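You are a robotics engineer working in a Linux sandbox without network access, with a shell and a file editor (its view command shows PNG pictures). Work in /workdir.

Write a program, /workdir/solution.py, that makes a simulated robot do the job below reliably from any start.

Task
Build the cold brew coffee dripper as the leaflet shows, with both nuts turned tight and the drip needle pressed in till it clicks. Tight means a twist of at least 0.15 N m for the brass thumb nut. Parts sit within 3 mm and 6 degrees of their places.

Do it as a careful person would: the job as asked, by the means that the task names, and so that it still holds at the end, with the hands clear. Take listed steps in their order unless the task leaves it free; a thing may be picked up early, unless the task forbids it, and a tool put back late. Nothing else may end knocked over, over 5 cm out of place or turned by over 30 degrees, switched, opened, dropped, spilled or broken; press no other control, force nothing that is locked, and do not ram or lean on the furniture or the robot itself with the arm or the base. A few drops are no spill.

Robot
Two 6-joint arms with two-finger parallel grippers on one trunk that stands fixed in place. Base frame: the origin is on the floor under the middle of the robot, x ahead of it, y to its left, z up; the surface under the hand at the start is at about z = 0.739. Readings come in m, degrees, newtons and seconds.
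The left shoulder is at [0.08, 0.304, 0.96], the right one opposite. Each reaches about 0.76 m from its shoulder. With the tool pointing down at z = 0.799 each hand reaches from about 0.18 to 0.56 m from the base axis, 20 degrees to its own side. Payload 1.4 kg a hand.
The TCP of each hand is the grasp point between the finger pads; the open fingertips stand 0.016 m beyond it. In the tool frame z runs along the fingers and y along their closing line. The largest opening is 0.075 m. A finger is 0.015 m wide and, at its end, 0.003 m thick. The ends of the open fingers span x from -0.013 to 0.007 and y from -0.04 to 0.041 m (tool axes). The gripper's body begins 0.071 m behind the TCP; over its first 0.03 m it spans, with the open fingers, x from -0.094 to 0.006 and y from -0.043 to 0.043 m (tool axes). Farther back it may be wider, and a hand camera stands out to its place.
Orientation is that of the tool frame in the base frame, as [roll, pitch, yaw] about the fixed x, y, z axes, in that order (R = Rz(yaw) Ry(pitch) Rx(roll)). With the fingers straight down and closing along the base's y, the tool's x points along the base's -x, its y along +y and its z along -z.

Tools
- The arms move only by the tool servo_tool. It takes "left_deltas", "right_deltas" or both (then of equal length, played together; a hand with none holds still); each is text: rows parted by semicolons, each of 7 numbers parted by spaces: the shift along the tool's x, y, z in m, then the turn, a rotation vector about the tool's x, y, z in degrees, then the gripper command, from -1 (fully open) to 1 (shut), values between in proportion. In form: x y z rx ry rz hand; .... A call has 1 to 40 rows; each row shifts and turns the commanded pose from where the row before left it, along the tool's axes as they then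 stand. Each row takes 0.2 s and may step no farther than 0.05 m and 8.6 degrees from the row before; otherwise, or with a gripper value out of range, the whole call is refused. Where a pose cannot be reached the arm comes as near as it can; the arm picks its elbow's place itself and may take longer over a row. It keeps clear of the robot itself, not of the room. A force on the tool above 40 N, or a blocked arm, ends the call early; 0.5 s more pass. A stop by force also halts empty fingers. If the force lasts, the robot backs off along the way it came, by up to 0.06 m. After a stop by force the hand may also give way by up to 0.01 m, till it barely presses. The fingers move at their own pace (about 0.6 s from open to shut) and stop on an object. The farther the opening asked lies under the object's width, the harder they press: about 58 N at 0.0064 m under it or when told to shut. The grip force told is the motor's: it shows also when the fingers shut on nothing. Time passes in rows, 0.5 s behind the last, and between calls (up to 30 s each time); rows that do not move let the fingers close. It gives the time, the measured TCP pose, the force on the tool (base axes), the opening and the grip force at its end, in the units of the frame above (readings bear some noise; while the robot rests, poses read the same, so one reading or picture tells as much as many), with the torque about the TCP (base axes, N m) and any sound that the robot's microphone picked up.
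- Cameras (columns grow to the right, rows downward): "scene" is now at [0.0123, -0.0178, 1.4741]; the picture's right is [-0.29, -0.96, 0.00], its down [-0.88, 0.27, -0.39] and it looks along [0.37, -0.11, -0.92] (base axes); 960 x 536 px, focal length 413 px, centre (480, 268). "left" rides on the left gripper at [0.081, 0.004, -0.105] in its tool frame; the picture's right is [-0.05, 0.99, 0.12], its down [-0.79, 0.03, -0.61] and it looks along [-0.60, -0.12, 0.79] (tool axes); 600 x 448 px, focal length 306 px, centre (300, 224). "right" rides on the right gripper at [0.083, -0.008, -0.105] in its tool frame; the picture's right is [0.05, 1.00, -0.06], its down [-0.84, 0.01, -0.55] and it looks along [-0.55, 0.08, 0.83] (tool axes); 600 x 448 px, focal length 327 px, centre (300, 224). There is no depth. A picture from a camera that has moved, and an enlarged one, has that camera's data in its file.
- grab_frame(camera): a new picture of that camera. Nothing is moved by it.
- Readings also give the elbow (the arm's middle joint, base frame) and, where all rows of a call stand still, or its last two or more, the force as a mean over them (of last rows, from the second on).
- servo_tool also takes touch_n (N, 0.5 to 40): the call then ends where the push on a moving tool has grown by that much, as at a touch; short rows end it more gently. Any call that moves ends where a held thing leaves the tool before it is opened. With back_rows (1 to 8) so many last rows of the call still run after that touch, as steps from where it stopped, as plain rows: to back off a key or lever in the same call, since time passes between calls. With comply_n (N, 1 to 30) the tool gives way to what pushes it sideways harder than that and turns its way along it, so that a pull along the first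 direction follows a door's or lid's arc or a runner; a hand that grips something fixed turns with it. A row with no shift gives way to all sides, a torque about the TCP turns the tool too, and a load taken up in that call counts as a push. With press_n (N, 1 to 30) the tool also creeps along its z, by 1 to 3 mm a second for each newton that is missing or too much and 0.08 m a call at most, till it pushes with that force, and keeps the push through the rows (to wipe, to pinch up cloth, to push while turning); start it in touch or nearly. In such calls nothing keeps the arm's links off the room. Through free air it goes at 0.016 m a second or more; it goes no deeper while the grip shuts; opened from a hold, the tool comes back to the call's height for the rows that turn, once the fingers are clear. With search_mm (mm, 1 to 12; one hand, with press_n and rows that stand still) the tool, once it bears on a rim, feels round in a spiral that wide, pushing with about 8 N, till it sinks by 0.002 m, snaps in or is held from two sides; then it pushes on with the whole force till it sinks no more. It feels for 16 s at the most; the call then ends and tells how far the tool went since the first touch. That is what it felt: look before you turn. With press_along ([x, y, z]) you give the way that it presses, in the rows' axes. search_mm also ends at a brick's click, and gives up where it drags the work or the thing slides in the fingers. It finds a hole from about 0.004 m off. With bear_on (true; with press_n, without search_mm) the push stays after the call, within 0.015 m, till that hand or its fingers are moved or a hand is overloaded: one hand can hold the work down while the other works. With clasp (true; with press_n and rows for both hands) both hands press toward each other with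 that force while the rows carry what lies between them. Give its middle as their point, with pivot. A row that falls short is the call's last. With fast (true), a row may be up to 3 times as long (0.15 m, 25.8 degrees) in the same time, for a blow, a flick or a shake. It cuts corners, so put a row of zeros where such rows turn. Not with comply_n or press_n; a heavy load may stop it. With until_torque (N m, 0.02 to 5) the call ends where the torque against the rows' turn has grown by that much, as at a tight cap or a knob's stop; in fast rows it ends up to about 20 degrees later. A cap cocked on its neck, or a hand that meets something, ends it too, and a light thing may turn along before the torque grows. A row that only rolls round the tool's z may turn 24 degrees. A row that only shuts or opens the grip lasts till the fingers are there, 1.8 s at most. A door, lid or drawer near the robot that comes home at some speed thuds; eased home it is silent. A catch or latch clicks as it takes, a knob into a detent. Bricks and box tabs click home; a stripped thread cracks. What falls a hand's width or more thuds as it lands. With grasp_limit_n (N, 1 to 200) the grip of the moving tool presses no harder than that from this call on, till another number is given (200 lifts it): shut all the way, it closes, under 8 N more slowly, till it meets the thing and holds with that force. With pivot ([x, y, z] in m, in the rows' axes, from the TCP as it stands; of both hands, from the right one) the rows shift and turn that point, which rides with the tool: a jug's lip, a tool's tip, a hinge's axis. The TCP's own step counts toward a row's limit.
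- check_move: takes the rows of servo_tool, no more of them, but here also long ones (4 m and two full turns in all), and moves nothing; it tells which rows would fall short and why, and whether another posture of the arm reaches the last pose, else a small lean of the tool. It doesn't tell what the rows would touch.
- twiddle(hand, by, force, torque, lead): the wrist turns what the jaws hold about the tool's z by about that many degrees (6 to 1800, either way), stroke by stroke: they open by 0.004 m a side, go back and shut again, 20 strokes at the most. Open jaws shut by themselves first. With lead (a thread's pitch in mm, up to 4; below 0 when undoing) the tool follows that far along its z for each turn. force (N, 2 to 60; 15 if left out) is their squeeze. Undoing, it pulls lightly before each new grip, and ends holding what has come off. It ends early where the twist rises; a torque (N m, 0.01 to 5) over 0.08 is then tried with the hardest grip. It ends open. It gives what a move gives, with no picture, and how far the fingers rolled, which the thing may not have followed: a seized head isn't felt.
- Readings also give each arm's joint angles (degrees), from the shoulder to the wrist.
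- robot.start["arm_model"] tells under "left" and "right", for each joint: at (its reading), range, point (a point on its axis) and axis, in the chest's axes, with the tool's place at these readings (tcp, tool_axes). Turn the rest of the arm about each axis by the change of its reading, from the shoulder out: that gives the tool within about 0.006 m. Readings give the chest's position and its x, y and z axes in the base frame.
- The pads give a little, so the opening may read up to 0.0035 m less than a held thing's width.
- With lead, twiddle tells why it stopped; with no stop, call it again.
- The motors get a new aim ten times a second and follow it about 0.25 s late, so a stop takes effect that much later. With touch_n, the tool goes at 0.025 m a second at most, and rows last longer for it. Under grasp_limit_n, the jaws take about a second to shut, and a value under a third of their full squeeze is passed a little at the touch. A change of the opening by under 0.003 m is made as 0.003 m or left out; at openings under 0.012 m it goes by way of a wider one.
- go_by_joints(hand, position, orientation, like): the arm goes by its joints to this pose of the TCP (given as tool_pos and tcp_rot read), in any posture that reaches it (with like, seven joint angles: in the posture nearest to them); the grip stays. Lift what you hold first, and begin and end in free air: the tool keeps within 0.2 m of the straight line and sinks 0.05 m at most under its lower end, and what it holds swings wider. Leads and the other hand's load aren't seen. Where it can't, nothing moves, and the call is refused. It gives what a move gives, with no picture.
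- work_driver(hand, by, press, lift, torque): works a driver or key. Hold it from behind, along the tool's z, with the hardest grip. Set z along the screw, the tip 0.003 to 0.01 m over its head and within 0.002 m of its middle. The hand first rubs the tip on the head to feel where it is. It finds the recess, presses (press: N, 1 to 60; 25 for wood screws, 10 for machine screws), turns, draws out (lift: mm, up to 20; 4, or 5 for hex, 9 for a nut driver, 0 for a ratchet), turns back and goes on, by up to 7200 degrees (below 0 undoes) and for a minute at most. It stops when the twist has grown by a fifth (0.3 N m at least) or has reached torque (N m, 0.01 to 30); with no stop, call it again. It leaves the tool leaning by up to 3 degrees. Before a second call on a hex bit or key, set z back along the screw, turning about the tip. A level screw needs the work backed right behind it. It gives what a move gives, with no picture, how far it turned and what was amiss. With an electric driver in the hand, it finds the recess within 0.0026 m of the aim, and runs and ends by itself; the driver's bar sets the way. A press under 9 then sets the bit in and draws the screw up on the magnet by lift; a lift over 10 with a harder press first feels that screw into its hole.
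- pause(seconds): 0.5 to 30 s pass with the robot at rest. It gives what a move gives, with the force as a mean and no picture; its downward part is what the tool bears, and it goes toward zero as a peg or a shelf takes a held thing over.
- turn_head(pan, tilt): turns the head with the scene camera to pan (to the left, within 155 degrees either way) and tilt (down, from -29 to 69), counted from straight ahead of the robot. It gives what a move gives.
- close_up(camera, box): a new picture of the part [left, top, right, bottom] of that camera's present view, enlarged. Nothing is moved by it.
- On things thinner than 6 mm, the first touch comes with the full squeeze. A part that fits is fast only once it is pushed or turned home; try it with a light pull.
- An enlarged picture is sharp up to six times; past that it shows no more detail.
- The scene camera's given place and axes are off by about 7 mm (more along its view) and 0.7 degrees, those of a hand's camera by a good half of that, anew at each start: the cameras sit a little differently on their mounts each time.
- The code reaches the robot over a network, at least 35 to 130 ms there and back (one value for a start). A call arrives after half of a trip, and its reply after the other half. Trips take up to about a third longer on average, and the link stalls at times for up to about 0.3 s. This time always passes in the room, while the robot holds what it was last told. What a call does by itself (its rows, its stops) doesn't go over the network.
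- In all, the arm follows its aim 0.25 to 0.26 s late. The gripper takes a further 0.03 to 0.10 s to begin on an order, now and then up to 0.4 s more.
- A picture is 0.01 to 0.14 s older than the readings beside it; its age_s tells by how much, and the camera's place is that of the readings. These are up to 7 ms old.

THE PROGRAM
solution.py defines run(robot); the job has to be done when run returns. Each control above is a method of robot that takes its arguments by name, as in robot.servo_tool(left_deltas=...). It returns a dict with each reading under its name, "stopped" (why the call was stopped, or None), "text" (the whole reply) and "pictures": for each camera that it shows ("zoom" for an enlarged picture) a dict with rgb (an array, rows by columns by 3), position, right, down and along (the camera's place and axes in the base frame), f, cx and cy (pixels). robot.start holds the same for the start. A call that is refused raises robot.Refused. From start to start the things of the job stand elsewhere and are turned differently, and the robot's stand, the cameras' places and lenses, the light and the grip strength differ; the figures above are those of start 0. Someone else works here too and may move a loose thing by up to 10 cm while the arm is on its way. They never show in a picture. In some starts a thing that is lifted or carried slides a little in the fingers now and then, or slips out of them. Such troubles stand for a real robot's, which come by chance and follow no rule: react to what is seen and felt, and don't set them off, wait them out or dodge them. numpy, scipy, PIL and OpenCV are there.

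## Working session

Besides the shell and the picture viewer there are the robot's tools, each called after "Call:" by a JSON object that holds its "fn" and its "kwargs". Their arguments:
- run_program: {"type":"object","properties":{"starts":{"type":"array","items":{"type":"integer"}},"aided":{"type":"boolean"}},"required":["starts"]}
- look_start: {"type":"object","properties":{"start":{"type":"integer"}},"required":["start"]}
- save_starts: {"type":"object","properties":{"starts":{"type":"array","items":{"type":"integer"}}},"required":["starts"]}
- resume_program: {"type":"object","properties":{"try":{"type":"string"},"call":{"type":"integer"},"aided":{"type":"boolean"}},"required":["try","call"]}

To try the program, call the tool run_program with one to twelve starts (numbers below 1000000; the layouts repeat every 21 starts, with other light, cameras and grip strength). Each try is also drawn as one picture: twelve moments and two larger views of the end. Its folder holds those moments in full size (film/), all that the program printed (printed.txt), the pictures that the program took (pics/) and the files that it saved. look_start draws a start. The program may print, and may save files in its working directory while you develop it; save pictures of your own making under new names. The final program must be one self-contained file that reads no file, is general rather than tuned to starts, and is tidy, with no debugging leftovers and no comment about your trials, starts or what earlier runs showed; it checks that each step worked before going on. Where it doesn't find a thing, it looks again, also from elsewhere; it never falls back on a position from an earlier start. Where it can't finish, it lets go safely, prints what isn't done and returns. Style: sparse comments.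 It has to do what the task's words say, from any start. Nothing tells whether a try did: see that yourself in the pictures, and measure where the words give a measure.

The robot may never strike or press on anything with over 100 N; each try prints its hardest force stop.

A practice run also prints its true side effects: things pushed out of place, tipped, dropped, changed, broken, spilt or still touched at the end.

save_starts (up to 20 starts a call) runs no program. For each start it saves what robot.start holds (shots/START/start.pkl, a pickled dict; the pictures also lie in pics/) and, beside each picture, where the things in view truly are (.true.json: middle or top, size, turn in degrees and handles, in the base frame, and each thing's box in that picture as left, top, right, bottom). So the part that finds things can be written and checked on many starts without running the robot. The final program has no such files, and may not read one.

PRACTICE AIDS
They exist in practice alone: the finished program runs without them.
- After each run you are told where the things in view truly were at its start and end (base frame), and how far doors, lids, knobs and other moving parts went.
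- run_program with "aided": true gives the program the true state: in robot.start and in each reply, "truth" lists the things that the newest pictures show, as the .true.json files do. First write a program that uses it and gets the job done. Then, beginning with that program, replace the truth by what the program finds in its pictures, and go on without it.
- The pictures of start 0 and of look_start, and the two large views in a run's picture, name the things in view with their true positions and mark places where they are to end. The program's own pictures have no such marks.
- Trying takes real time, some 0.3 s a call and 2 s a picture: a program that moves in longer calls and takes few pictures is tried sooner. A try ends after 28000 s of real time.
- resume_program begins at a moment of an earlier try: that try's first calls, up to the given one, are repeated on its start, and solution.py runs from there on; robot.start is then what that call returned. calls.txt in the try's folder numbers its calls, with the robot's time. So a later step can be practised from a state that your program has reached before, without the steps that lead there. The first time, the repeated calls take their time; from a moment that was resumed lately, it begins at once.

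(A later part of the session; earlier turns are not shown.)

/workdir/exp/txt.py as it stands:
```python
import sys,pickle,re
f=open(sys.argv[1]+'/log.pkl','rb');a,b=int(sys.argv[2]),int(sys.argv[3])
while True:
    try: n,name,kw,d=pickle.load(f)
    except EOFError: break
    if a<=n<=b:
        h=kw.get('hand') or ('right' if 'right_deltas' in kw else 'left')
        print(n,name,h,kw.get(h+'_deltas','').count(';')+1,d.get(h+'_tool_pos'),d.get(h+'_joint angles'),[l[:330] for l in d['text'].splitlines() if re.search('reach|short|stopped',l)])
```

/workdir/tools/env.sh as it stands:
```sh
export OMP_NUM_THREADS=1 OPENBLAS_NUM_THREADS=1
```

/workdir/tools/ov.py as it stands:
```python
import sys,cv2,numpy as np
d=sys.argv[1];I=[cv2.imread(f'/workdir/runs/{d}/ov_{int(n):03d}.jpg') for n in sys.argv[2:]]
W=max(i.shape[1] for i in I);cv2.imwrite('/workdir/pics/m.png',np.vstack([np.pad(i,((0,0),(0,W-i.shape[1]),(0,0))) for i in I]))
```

View /workdir/pics/m.png

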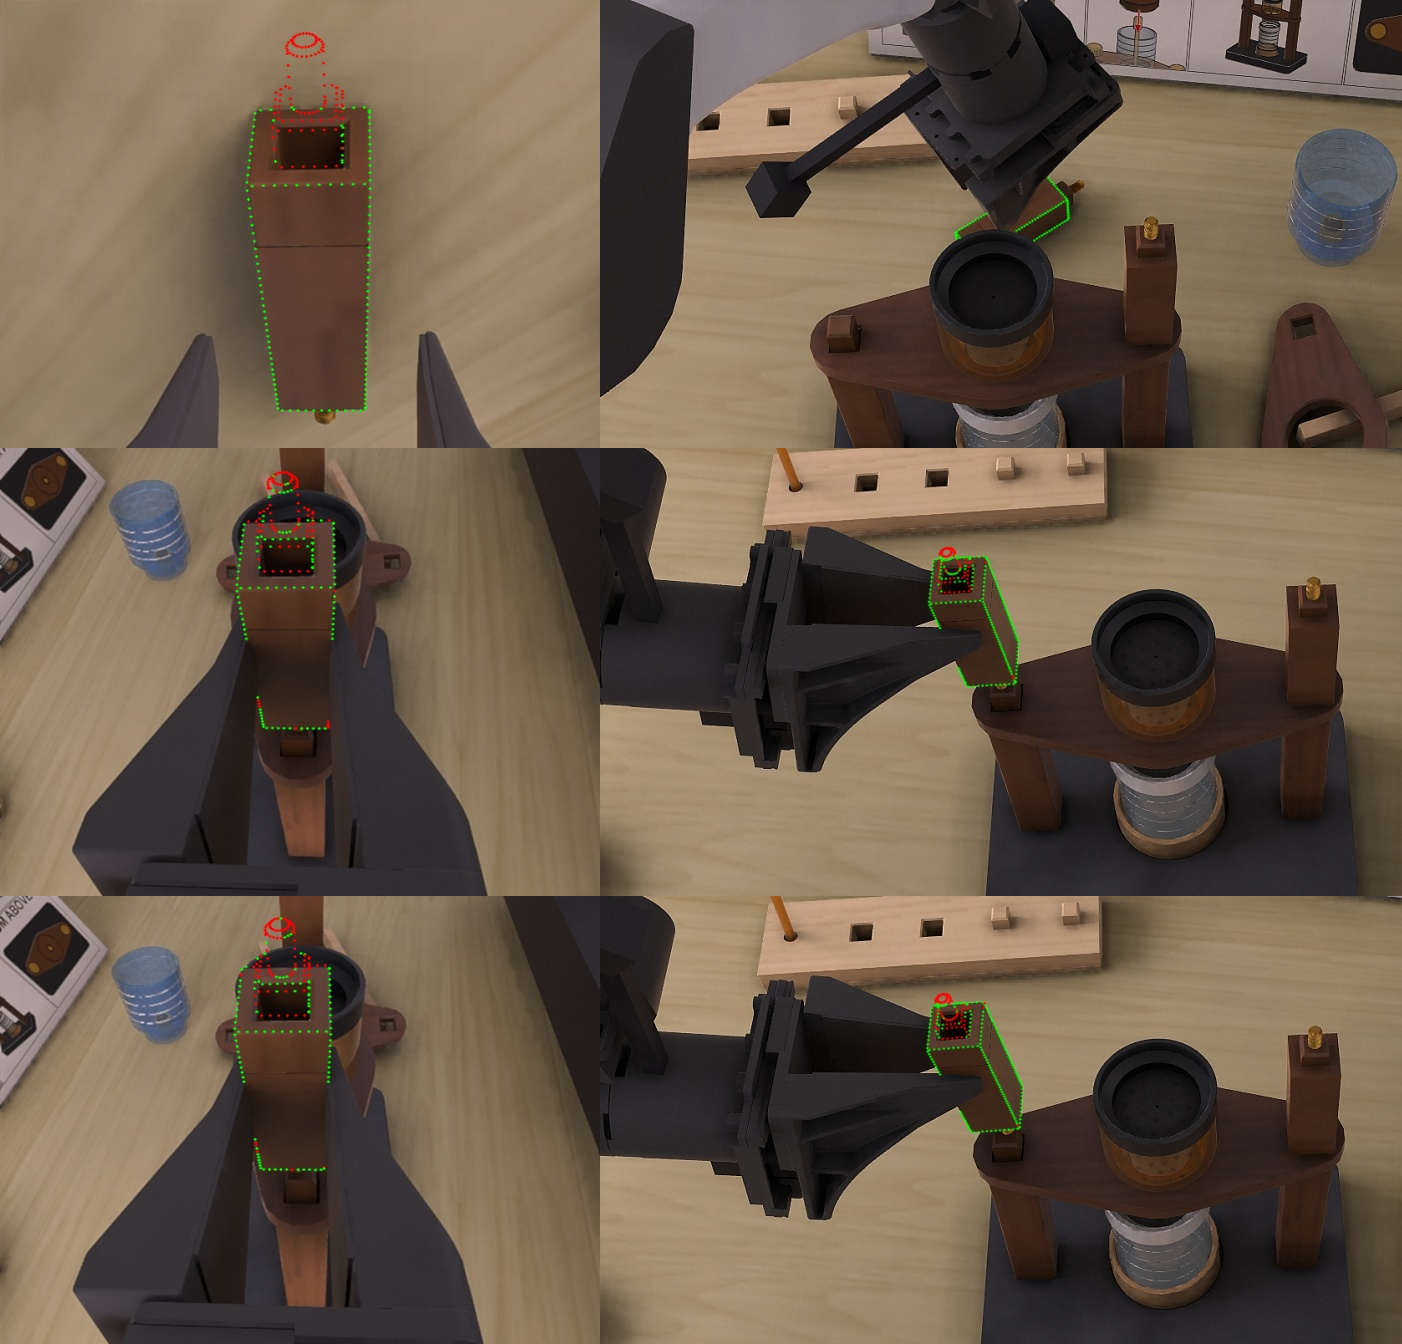

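```bash
cd /workdir && . tools/env.sh && awk -F/ '$1>=575 && $1<=636' runs/041_start423/say.txt | grep -v review | cut -c1-170 | sed -E 's/; dish.*//' | head -60; python exp/txt.py runs/041_start423 610 626
```

```text
578/885/1178     sight#145 short,short,dish,shelf,long,long,base 0.78 0.74/322 0.78/917 z2 3 d [0.37 -0.16 -0.47]
578/885/1178     sight#146 shelf 0.79 0.77/309 0.85/246 z2 5 d [-0.33 -0. 0.94]
578/885/1178   seated True [-0.27 -0.14 0.65] 0.0681
578/885/1178 == checkpoint 12 s 0.9306 table 0.7402 real 1178 cpu 162 {'servo_tool': 823, 'turn_head': 1, 'pause': 11, 'grab_frame': 29, 'close_up': 120, 'go_by_joints': 
578/885/1178    truth s 0.935 [0.414, 0.225, 0.752] -99 dish [1. 1.] [184.  202.1] t0; filter [1. 2.] [131.6 180.7] t0; glass [1. 1.] [127.3 190.4] t0; funnel [-1. -0.] [
578/885/1179 plan nut 1.84 left [-57. 37. 107. 19. -0. 0.] lean 16 16 home
580/891/1184     sight#147 nut 0.72 0.67 0.82/59 z2 2 d [0.14 -1.3 0.92]
582/895/1186    settle [0.19 -0.38 0.19] 0.288 [0. 0. 0. 0. 0. 0.]
583/896/1187  gap 22 22.7 [-0.91 -0.38 -0.14]
587/901/1196     sight#148 short,shelf,short,dish,shelf,base 0.77 0.72/498 0.78/954 z2 5 d [0.01 -0.65 -0.87]
587/901/1196     sight#149 nut 0.68 0.73 0.90/41 0.78/27 z2 1 d [-1.13 0.58 0.67]
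591/905/1203     sight#150 short,shelf,short,dish,shelf,base 0.76 0.69/413 0.77/895 z2 6 d [0.06 -0.8 0.28]
591/905/1203     sight#151 nut 0.74 0.91/41 0.72/30 z2 3 d [0.28 -0.14 -0.04]
591/905/1203   lined up [0.27 0.98 5.97] 0.467
594/908/1209     sight#152 short,shelf,short,dish,shelf,base 0.76 0.71/412 0.77/896 z2 3 d [0.23 0.45 -0.12]
594/908/1209     sight#153 nut 0.74 0.71 0.92/40 0.69/29 z2 1 d [0.02 -0.08 -0.06]
594/908/1209   lined up [-0.59 0.25 7.14] 0.179
595/910/1216   down -1.5 [1.28 -0.95 1.12] [1. 0.6 3.8]
599/913/1224     sight#154 short,shelf,short,dish,shelf,base 0.74 0.71/369 0.74/997 z2 8 d [0.52 -0.47 -0.26]
599/913/1225     sight#155 nut 0.73 0.73 0.83/59 0.81/51 z2 1 d [-0.1 -0.11 1.48]
599/913/1225   seated True [-0.05 -0.17 1.51] 1.22
599/913/1225 screw left lean 16 sweep 128
599/913/1225 == checkpoint 13 s 0.9305 table 0.7404 real 1225 cpu 167 {'servo_tool': 861, 'turn_head': 1, 'pause': 11, 'grab_frame': 29, 'close_up': 126, 'go_by_joints': 
599/913/1225    truth s 0.935 [0.414, 0.225, 0.752] -99 nut [72.  2.] [241.7 257.8] t0
599/913/1226 plan nut 2.8 left [-63. 65. 61. 17. 0. -0.] lean 37 37 home
601/920/1231     sight#156 nut 0.76 0.87/60 z2 3 d [1.66 0.2 1.52]
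603/924/1233    settle [0.56 0.42 1.12] 0.304 [0. 0. 0. 0. 0. 0.]
604/924/1235  gap 21.5 22.7 [-0.97 0.57 -0.89]
608/933/1247     sight#157 short,shelf,short,dish,shelf,base 0.78 0.71/463 0.80/970 z2 6 d [0.23 0.07 -0.27]
608/933/1247     sight#158 nut 0.83 0.92/45 0.92/26 z2 1 d [0.23 0.19 -0.15]
612/936/1254     sight#159 short,shelf,short,dish,shelf,base 0.76 0.67/367 0.78/902 z2 5 d [-0.23 -0.48 -0.47]
612/936/1254     sight#160 nut 0.80 0.88/45 0.89/28 z2 1 d [-0.09 -0.02 -0.04]
612/936/1254   lined up [-1.9 1.38 6.22] 0.504
615/939/1258     sight#161 short,shelf,short,dish,shelf,base 0.77 0.68/383 0.79/914 z2 5 d [-0.3 0.34 -0.64]
615/939/1258     sight#162 nut 0.80 0.88/45 0.92/27 z2 1 d [0.02 -0. -0.07]
615/939/1258   lined up [-0.69 0.95 7.6 ] 0.184
616/941/1265   down -1.5 [4.55 -0.53 2.23] [3.1 0.7 4.5]
620/944/1282     sight#163 short,shelf,short,dish,shelf,base 0.45 0.45 0.43 0.40 0.41/465 0.50/977 z2 23 d [-2.64 0.56 0.29]
620/944/1282 SETBACK Astray("the dripper isn't where it was")
624/952/1316 SOUND heard: thud, thud, thud
632/952/1323     sight#164 short,shelf,short,dish,shelf,base 0.50 0.53 0.50 0.49 0.55/1346 z2 17 d [-1.03 0.19 -0.07]
632/952/1323    truth s 0.935 [0.414, 0.225, 0.752] -99 dish [-1. -0.] [184.  202.1] t0; filter [-1. -0.] [131.6 180.7] t0; glass [-1. -0.] [127.3 190.4] t0; funnel [-1. 
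632/952/1323   sway [-0.94 -0.14 0.89 -0.05 0.02 0.67] [-0.01 0.04 0.41 -0.05 0.06 0.59]
632/952/1324 leaving nut 3.49 True
635/959/1335     sight#165 short,shelf,short,dish,shelf,base 0.42 0.40 0.38 0.35 0.40/457 0.41/953 z2 3 d [0.03 -0.05 -0.16]
635/959/1335 SETBACK Astray("the dripper isn't where it was")
610 servo_tool left 7 [0.4185, 0.2924, 0.9789] [1.6, 0.6, 0.0, 106.7, 42.3, 91.5, 2.5] []
611 close_up left 1 None None []
612 close_up left 1 None None []
613 servo_tool left 7 [0.4196, 0.2916, 0.9804] [1.8, 0.6, 0.0, 106.5, 42.2, 91.5, 2.2] []
614 close_up left 1 None None []
615 close_up left 1 None None []
616 servo_tool left 6 [0.424, 0.2902, 0.9744] [2.0, 0.9, 0.0, 107.9, 39.5, 91.5, 2.2] []
617 servo_tool left 3 [0.4242, 0.2901, 0.9747] [1.9, 0.8, 0.0, 107.9, 39.5, 91.5, 2.2] []
618 servo_tool left 4 [0.42, 0.2906, 0.992] [1.9, 0.5, 0.0, 103.9, 44.7, 91.5, 2.3] []
619 close_up left 1 None None []
620 close_up left 1 None None []
621 pause left 1 [0.4194, 0.2906, 0.9921] [1.9, 0.5, 0.0, 103.9, 44.9, 91.5, 2.3] []
622 go_by_joints left 1 [0.4193, 0.2907, 0.9919] [1.9, 0.5, 0.0, 103.9, 44.9, 91.4, 2.3] []
623 go_by_joints right 1 [0.1567, -0.541, 1.0119] [-67.5, 4.0, 0.0, 92.6, 79.8, 90.3, -2.3] []
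624 servo_tool left 19 [0.175, 0.5088, 1.0121] [-60.9, 7.2, 0.0, 90.7, 87.3, 91.9, 6.1] []
625 grab_frame left 1 None None []
626 close_up left 1 None None []
```

```bash
cd /workdir && . tools/env.sh && python tools/ov.py 041_start423 162 163; grep -h -B1 'down -1.5' runs/0[34]*/say.txt | awk '/lined/{l=$0} /down/{if (l!="") print l, $0; l=""}' | cut -c1-140 | grep -E 'lined up \[\S+ \S+ +[5-9]\.' | head -50
```

```text
535/874/1799   lined up [-0.89 0.31 6.55] 0.226 536/876/1805   down -1.5 [0.5 1.89 -0.11] [2.3 4.4 6.9]
420/630/926   lined up [-0.03 -0.26 7.74] 0.621 421/632/932   down -1.5 [2.7 -1.76 0.86] [-5.9 2.3 -1.3]
567/930/1686   lined up [-0.32 0. 6.26] 0.214 568/932/1692   down -1.5 [1.06 -0.27 -0.65] [-0.3 0.1 0. ]
383/585/803   lined up [-0.86 0.62 7.73] 0.165 384/588/808   down -1.5 [-0.11 1.12 0.31] [4.9 5.1 3.8]
480/794/1367   lined up [-0.35 0.77 7.09] 0.172 481/797/1374   down -1.5 [1.34 2.48 0.28] [3.8 5. 7.3]
357/538/759   lined up [-0.92 -0.06 5.64] 0.435 358/540/767   down -1.5 [-0.56 0.42 -0.58] [2.1 5.4 7.5]
486/793/1488   lined up [-0.41 -0.83 8.27] 0.601 487/795/1494   down -1.5 [0.06 -2.01 -0.76] [5.6 -3.4 4.8]
351/514/774   lined up [0.45 0.87 8.53] 0.6 352/517/779   down -1.5 [0.48 0.75 0.45] [1.5 4.7 5.5]
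451/720/1254   lined up [-0.09 0.14 7.8 ] 0.596 452/722/1261   down -1.5 [2.4 -1.01 0.87] [2.5 -1.6 7.8]
351/543/785   lined up [0.38 0.43 8.28] 0.159 352/545/791   down -1.5 [1.1 -0.65 1.33] [6.8 -4.5 4.5]
454/774/1452   lined up [0.41 -0.67 7.25] 0.262 455/776/1459   down -1.5 [2.52 -1.13 0.38] [-3.1 1.1 5.8]
374/532/801   lined up [-0.1 -0.2 7.68] 0.172 375/534/807   down -1.5 [-0.01 -0.35 -0.25] [4.1 2.7 8. ]
472/711/1326   lined up [-0.25 -0.15 8.73] 0.224 473/713/1331   down -1.5 [-0.33 -0.26 -0.38] [9.6 5.3 6. ]
367/513/793   lined up [-0.19 0.57 7.97] 0.534 368/516/799   down -1.5 [0.85 -0.77 0.38] [0. -1.1 6.9]
572/839/1444   lined up [0.77 0.2 8.02] 0.374 573/842/1451   down -1.5 [0.77 -0.02 -0.07] [1.5 -0.3 3.2]
368/578/976   lined up [-0.31 0.34 7.83] 0.338 369/580/983   down -1.5 [0.5 -0.55 0.63] [0.6 -0.4 -0.8]
476/816/1740   lined up [-0.64 0.58 5.96] 0.423 477/818/1747   down -1.5 [0.31 1.29 -0.32] [6.1 8.1 3.5]
460/605/1097   lined up [-0.49 0.41 8.32] 0.262 461/607/1103   down -1.5 [0.44 0.26 -0.19] [-3.9 -1.7 -1.2]
408/590/1005   lined up [0.43 0.79 7.79] 0.2 409/592/1013   down -1.5 [0.26 -0.72 0.6 ] [-1.2 0.7 0.9]
514/838/1853   lined up [0.09 -0.68 9.26] 0.367 515/841/1863   down -1.5 [-0.21 -0.5 1.32] [-3.6 2. -4.8]
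334/478/782   lined up [0.49 -1.03 8.25] 0.408 335/481/789   down -1.5 [1.45 -0.82 0.42] [-0.2 -0.1 7.2]
462/723/1398   lined up [0.65 -0.59 6.01] 0.375 463/726/1405   down -1.5 [6.08 -0.02 3.52] [2.2 0.9 5. ]
474/734/1430   lined up [-0.59 0.08 6.94] 0.415 475/737/1437   down -1.5 [0.09 -0.36 -0.06] [-0.4 1.4 3. ]
477/704/957   lined up [-0.91 0.3 5.93] 0.646 478/706/965   down -1.5 [2.07 2.87 0.42] [-0.7 0.2 8.4]
594/908/1209   lined up [-0.59 0.25 7.14] 0.179 595/910/1216   down -1.5 [1.28 -0.95 1.12] [1. 0.6 3.8]
615/939/1258   lined up [-0.69 0.95 7.6 ] 0.184 616/941/1265   down -1.5 [4.55 -0.53 2.23] [3.1 0.7 4.5]
```

View /workdir/pics/m.png

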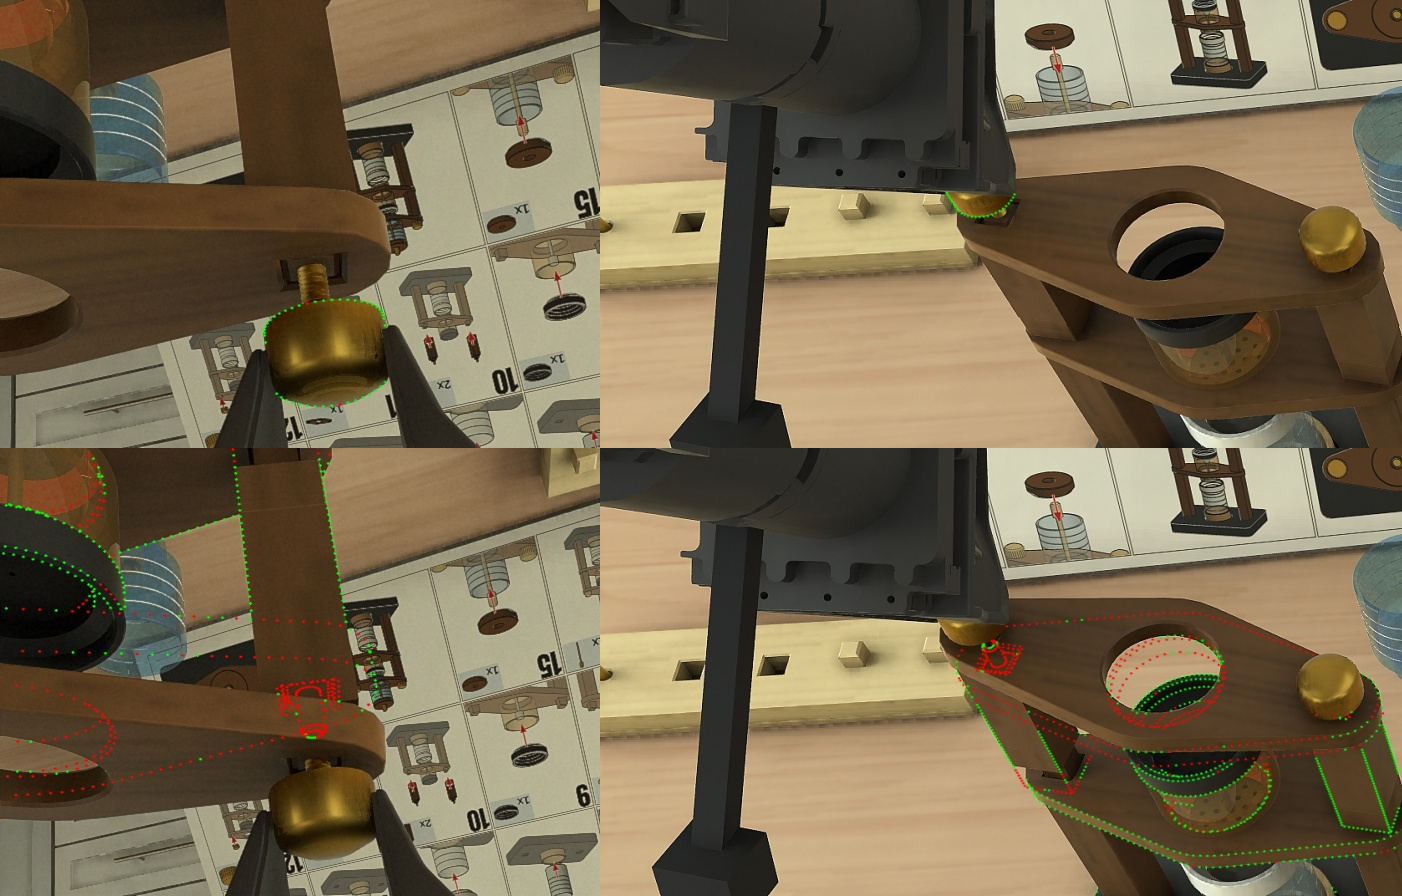

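```bash
cd /workdir && . tools/env.sh && cat src/d_fit.py | sed -n 60,220p
```

```text
        strength = edge_strength(0.7 * np.sqrt(power), cv2.blur(self.tones[..., 0], (7, 7))) * crest
        layers, levels = [], []
        for k in range(8):
            off = np.abs(np.abs(angle - np.float32(k * np.pi / 4)) - np.float32(np.pi))
            layers.append((255 * strength * np.clip((off - 2.1) / 0.5, 0, 1)).astype(np.uint8))
        for _ in range(5):
            levels.append(np.array([cv2.GaussianBlur(m, (3, 3), 0.7) for m in layers]))
            layers = [cv2.dilate(m, np.ones((3, 3)))[::2, ::2] for m in layers]
        return levels

    def strength(self, uv, normal, level):
        """Edge strength, from 0 to 1, across the normals at these pixels."""
        maps = self.pyramid[level]
        way = np.round(np.arctan2(normal[..., 1], normal[..., 0]) * 8 / np.pi).astype(int) % 8
        cell = (uv / 2 ** level + 0.5).astype(np.int32)
        u, v = np.clip(cell[..., 0], 0, maps.shape[2] - 1), np.clip(cell[..., 1], 0, maps.shape[1] - 1)
        return maps[way, v, u] * np.float32(1 / 255)

    def crossings(self, uv, normal, reach):
        """Offsets and strengths of the edges that cross each normal."""
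        steps = np.arange(-reach - 2, reach + 3)
        line = uv[:, None] + steps[:, None] * normal[:, None]
        along = normal[:, None, ::-1] * (1, -1)
        tones = sum(sample(self.tones, line + k * along) for k in (-3, -1.5, 0, 1.5, 3)) / 5
        slope = np.linalg.norm(tones[:, 2:] - tones[:, :-2], axis=2) / 2
        left, mid, right = slope[:, :-2], slope[:, 1:-1], slope[:, 2:]
        peak = (mid > left) & (mid >= right)
        fine = np.where(peak, 0.5 * (right - left) / (np.abs(2 * mid - left - right) + 1e-6), 0)
        return steps[2:-2] + fine, edge_strength(mid, tones[:, 2:-2, 0]) * peak


def stitch(whole, tiles):
    """One picture out of enlarged parts of the whole view, with that view's exposure."""
    f = tiles[0]['f']
    corners = [-f / t['f'] * np.array([t['cx'], t['cy']]) for t in tiles]
    origin = np.min(corners, 0)
    ends = [c - origin + f / t['f'] * np.array(t['rgb'].shape[1::-1]) for t, c in zip(tiles, corners)]
    rgb = np.zeros((*np.max(ends, 0).astype(int)[::-1], 3), np.uint8)
    for t, corner in zip(tiles, corners):
        part, shrink = np.asarray(t['rgb'], np.uint8), whole['f'] / t['f']
        u, v = np.maximum(corner * whole['f'] / f + (whole['cx'], whole['cy']), 0).round().astype(int)
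        same = whole['rgb'][v:v + round(part.shape[0] * shrink), u:u + round(part.shape[1] * shrink)]
        part = cv2.transform(part, np.diag(same.mean((0, 1)) / part.mean((0, 1))))
        cv2.warpAffine(part, np.c_[f / t['f'] * np.eye(2), corner - origin], rgb.shape[1::-1],
                       rgb, cv2.INTER_CUBIC, cv2.BORDER_TRANSPARENT)
    return dict(tiles[0], rgb=rgb, cx=-origin[0], cy=-origin[1])


def unhidden(P, blockers):
    """Which points the camera sees past the blockers, each a shape and the transform from the camera into it."""
    seen = np.ones(len(P), bool)
    for shape, back in blockers:
        if seen.any():
            seen[seen] = ~shape.hides(apply(back, P[seen]), back[:3, 3])
    return seen


class Trace:
    """The visible edge points of one shape in one picture."""

    def __init__(self, picture, view, index, shape, A, blockers):
        self.picture, self.view, self.index = picture, view, index
        edges = shape.edges(np.linalg.inv(A)[:3, 3])
        edges = edges[picture.shows(apply(A, edges[:, :3]))]
        self.edges = edges[unhidden(apply(A, edges[:, :3]), blockers)]
        self.points = np.c_[self.edges[:, :3], np.ones(len(self.edges))]
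        self.support = np.zeros(len(self.edges))

    def place(self, A, slopes):
        P = self.points @ A[:3].T
        self.depth = np.maximum(P[:, 2], 0.01)
        self.uv = self.picture.project(P)
        along = unit(self.picture.project(P + 1e-4 * self.edges[:, 3:] @ A[:3, :3].T) - self.uv)
        self.normal = along[:, ::-1] * (1, -1)
        dP = np.einsum('kij,nj->nik', slopes[:, :3], self.points)
        z = self.depth[:, None, None]
        self.motion = self.picture.f * (dP[:, :2] - P[:, :2, None] * dP[:, 2:] / z) / z
        self.across = np.einsum('ni,nik->nk', self.normal, self.motion)


class Fit:
    """Finds the parameters, each of unit variance about zero, that lay shapes' edges on those of pictures.

    views holds each picture with its blockers; model(x) gives for each the shapes' transforms into its camera.
    """

    def __init__(self, views, shapes, model, count):
        self.views, self.shapes, self.model, self.x = views, shapes, model, np.zeros(count)
        self.information = np.eye(count)
        self.slopes = (np.array([model(0.01 * e) for e in np.eye(count)]) - model(self.x)) * 100
        self.retrace()

    def retrace(self):
        self.traces = []
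        for v, ((picture, blockers), places) in enumerate(zip(self.views, self.model(self.x))):
            blockers = list(zip(self.shapes, np.linalg.inv(places))) + blockers
            traces = [Trace(picture, v, k, shape, places[k], blockers) for k, shape in enumerate(self.shapes)]
            self.traces += [t for t in traces if len(t.edges) > 3]
        self.place()

    def place(self):
        places = self.model(self.x)
        for t in self.traces:
            t.place(places[t.view, t.index], self.slopes[:, t.view, t.index])

    def search(self, rng, swarm=700, repeats=2):
        """Coarse-to-fine random search within the prior; it is linear, so it is repeated after a long step."""
        if not self.traces:
            return self
        thin = max(1, sum(len(t.uv) for t in self.traces) // 500)
        picks = [slice(None, None, min(thin, 1 + len(t.uv) // 60)) for t in self.traces]
        across = np.vstack([t.across[k] for t, k in zip(self.traces, picks)])
        gain, axes = np.linalg.eigh(across.T @ across / len(across))
        if gain.sum() < 1.5:
            return self
        top = int(np.clip(np.ceil(np.log2(np.sqrt(gain.sum()) / 3 + 1e-3)), 0, 4))
        X = 1.3 * rng.standard_normal((2 * swarm, len(self.x)))
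        X[0] = self.x
        X = self.x + (X - self.x) @ (axes * (gain > 0.05)) @ axes.T
        for level in np.repeat(np.arange(top, -1, -1), 2):
            score = -0.004 * len(across) * np.sum(X ** 2, 1)
            moves = (X - self.x).astype(np.float32)
            for t, k in zip(self.traces, picks):
                uv = np.tensordot(moves, t.motion[k].astype(np.float32), (1, 2)) + t.uv[k].astype(np.float32)
                score += t.picture.strength(uv, t.normal[k], level).sum(1)
            best = X[np.argsort(-score)[:swarm // 14]]
            spread = 0.7 * (gain > 0.05) / np.sqrt(1 + np.maximum(gain, 0) / 4.0 ** level)
            X = np.repeat(best, 13, 0)
            X = np.vstack([best, X + (rng.standard_normal(X.shape) * spread) @ axes.T])
        pixels, self.x = np.abs(across @ (best[0] - self.x)).mean(), best[0]
        self.retrace()
        return self.search(rng, swarm, repeats - 1) if repeats and pixels > 15 else self

    def refine(self, widths=(2.5, 1.8, 1.2, 0.9, 0.8)):
        """Gauss-Newton steps toward softly assigned edges, with a shrinking tolerance in pixels."""
        for width in widths:
            found = [t.picture.crossings(t.uv, t.normal, int(3 * width + 2)) for t in self.traces]
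            step = np.zeros(len(self.x))
            for _ in range(4):
                H, g = np.eye(len(self.x)), -self.x
                for t, (offset, strength) in zip(self.traces, found):
                    miss = offset - (t.across @ step)[:, None]
                    near = strength * np.exp(-0.5 * (miss / width) ** 2)
                    total = near.sum(1) + 1e-9
                    aim = (near * offset).sum(1) / total
                    weight = total / (total + 0.25) / (1.0 + (0.4 * MM * t.picture.f / t.depth) ** 2)
                    H = H + t.across.T @ (weight[:, None] * t.across)
                    g = g + t.across.T @ (weight * aim)
                    t.support = (strength * np.exp(-0.5 * (miss / 1.2) ** 2)).max(1)
                step = np.linalg.solve(H, g)
            self.x, self.information = self.x + step, H
            self.place()
        return self

    def support(self, index=None, view=None):
        """How much of the visible outline lies on edges, and how many points that is of."""
        parts = [t.support for t in self.traces if index in (None, t.index) and view in (None, t.view)]
        if not parts:
            return 0.0, 0
        points = np.concatenate(parts)
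        return float(points.mean()), len(points)
```

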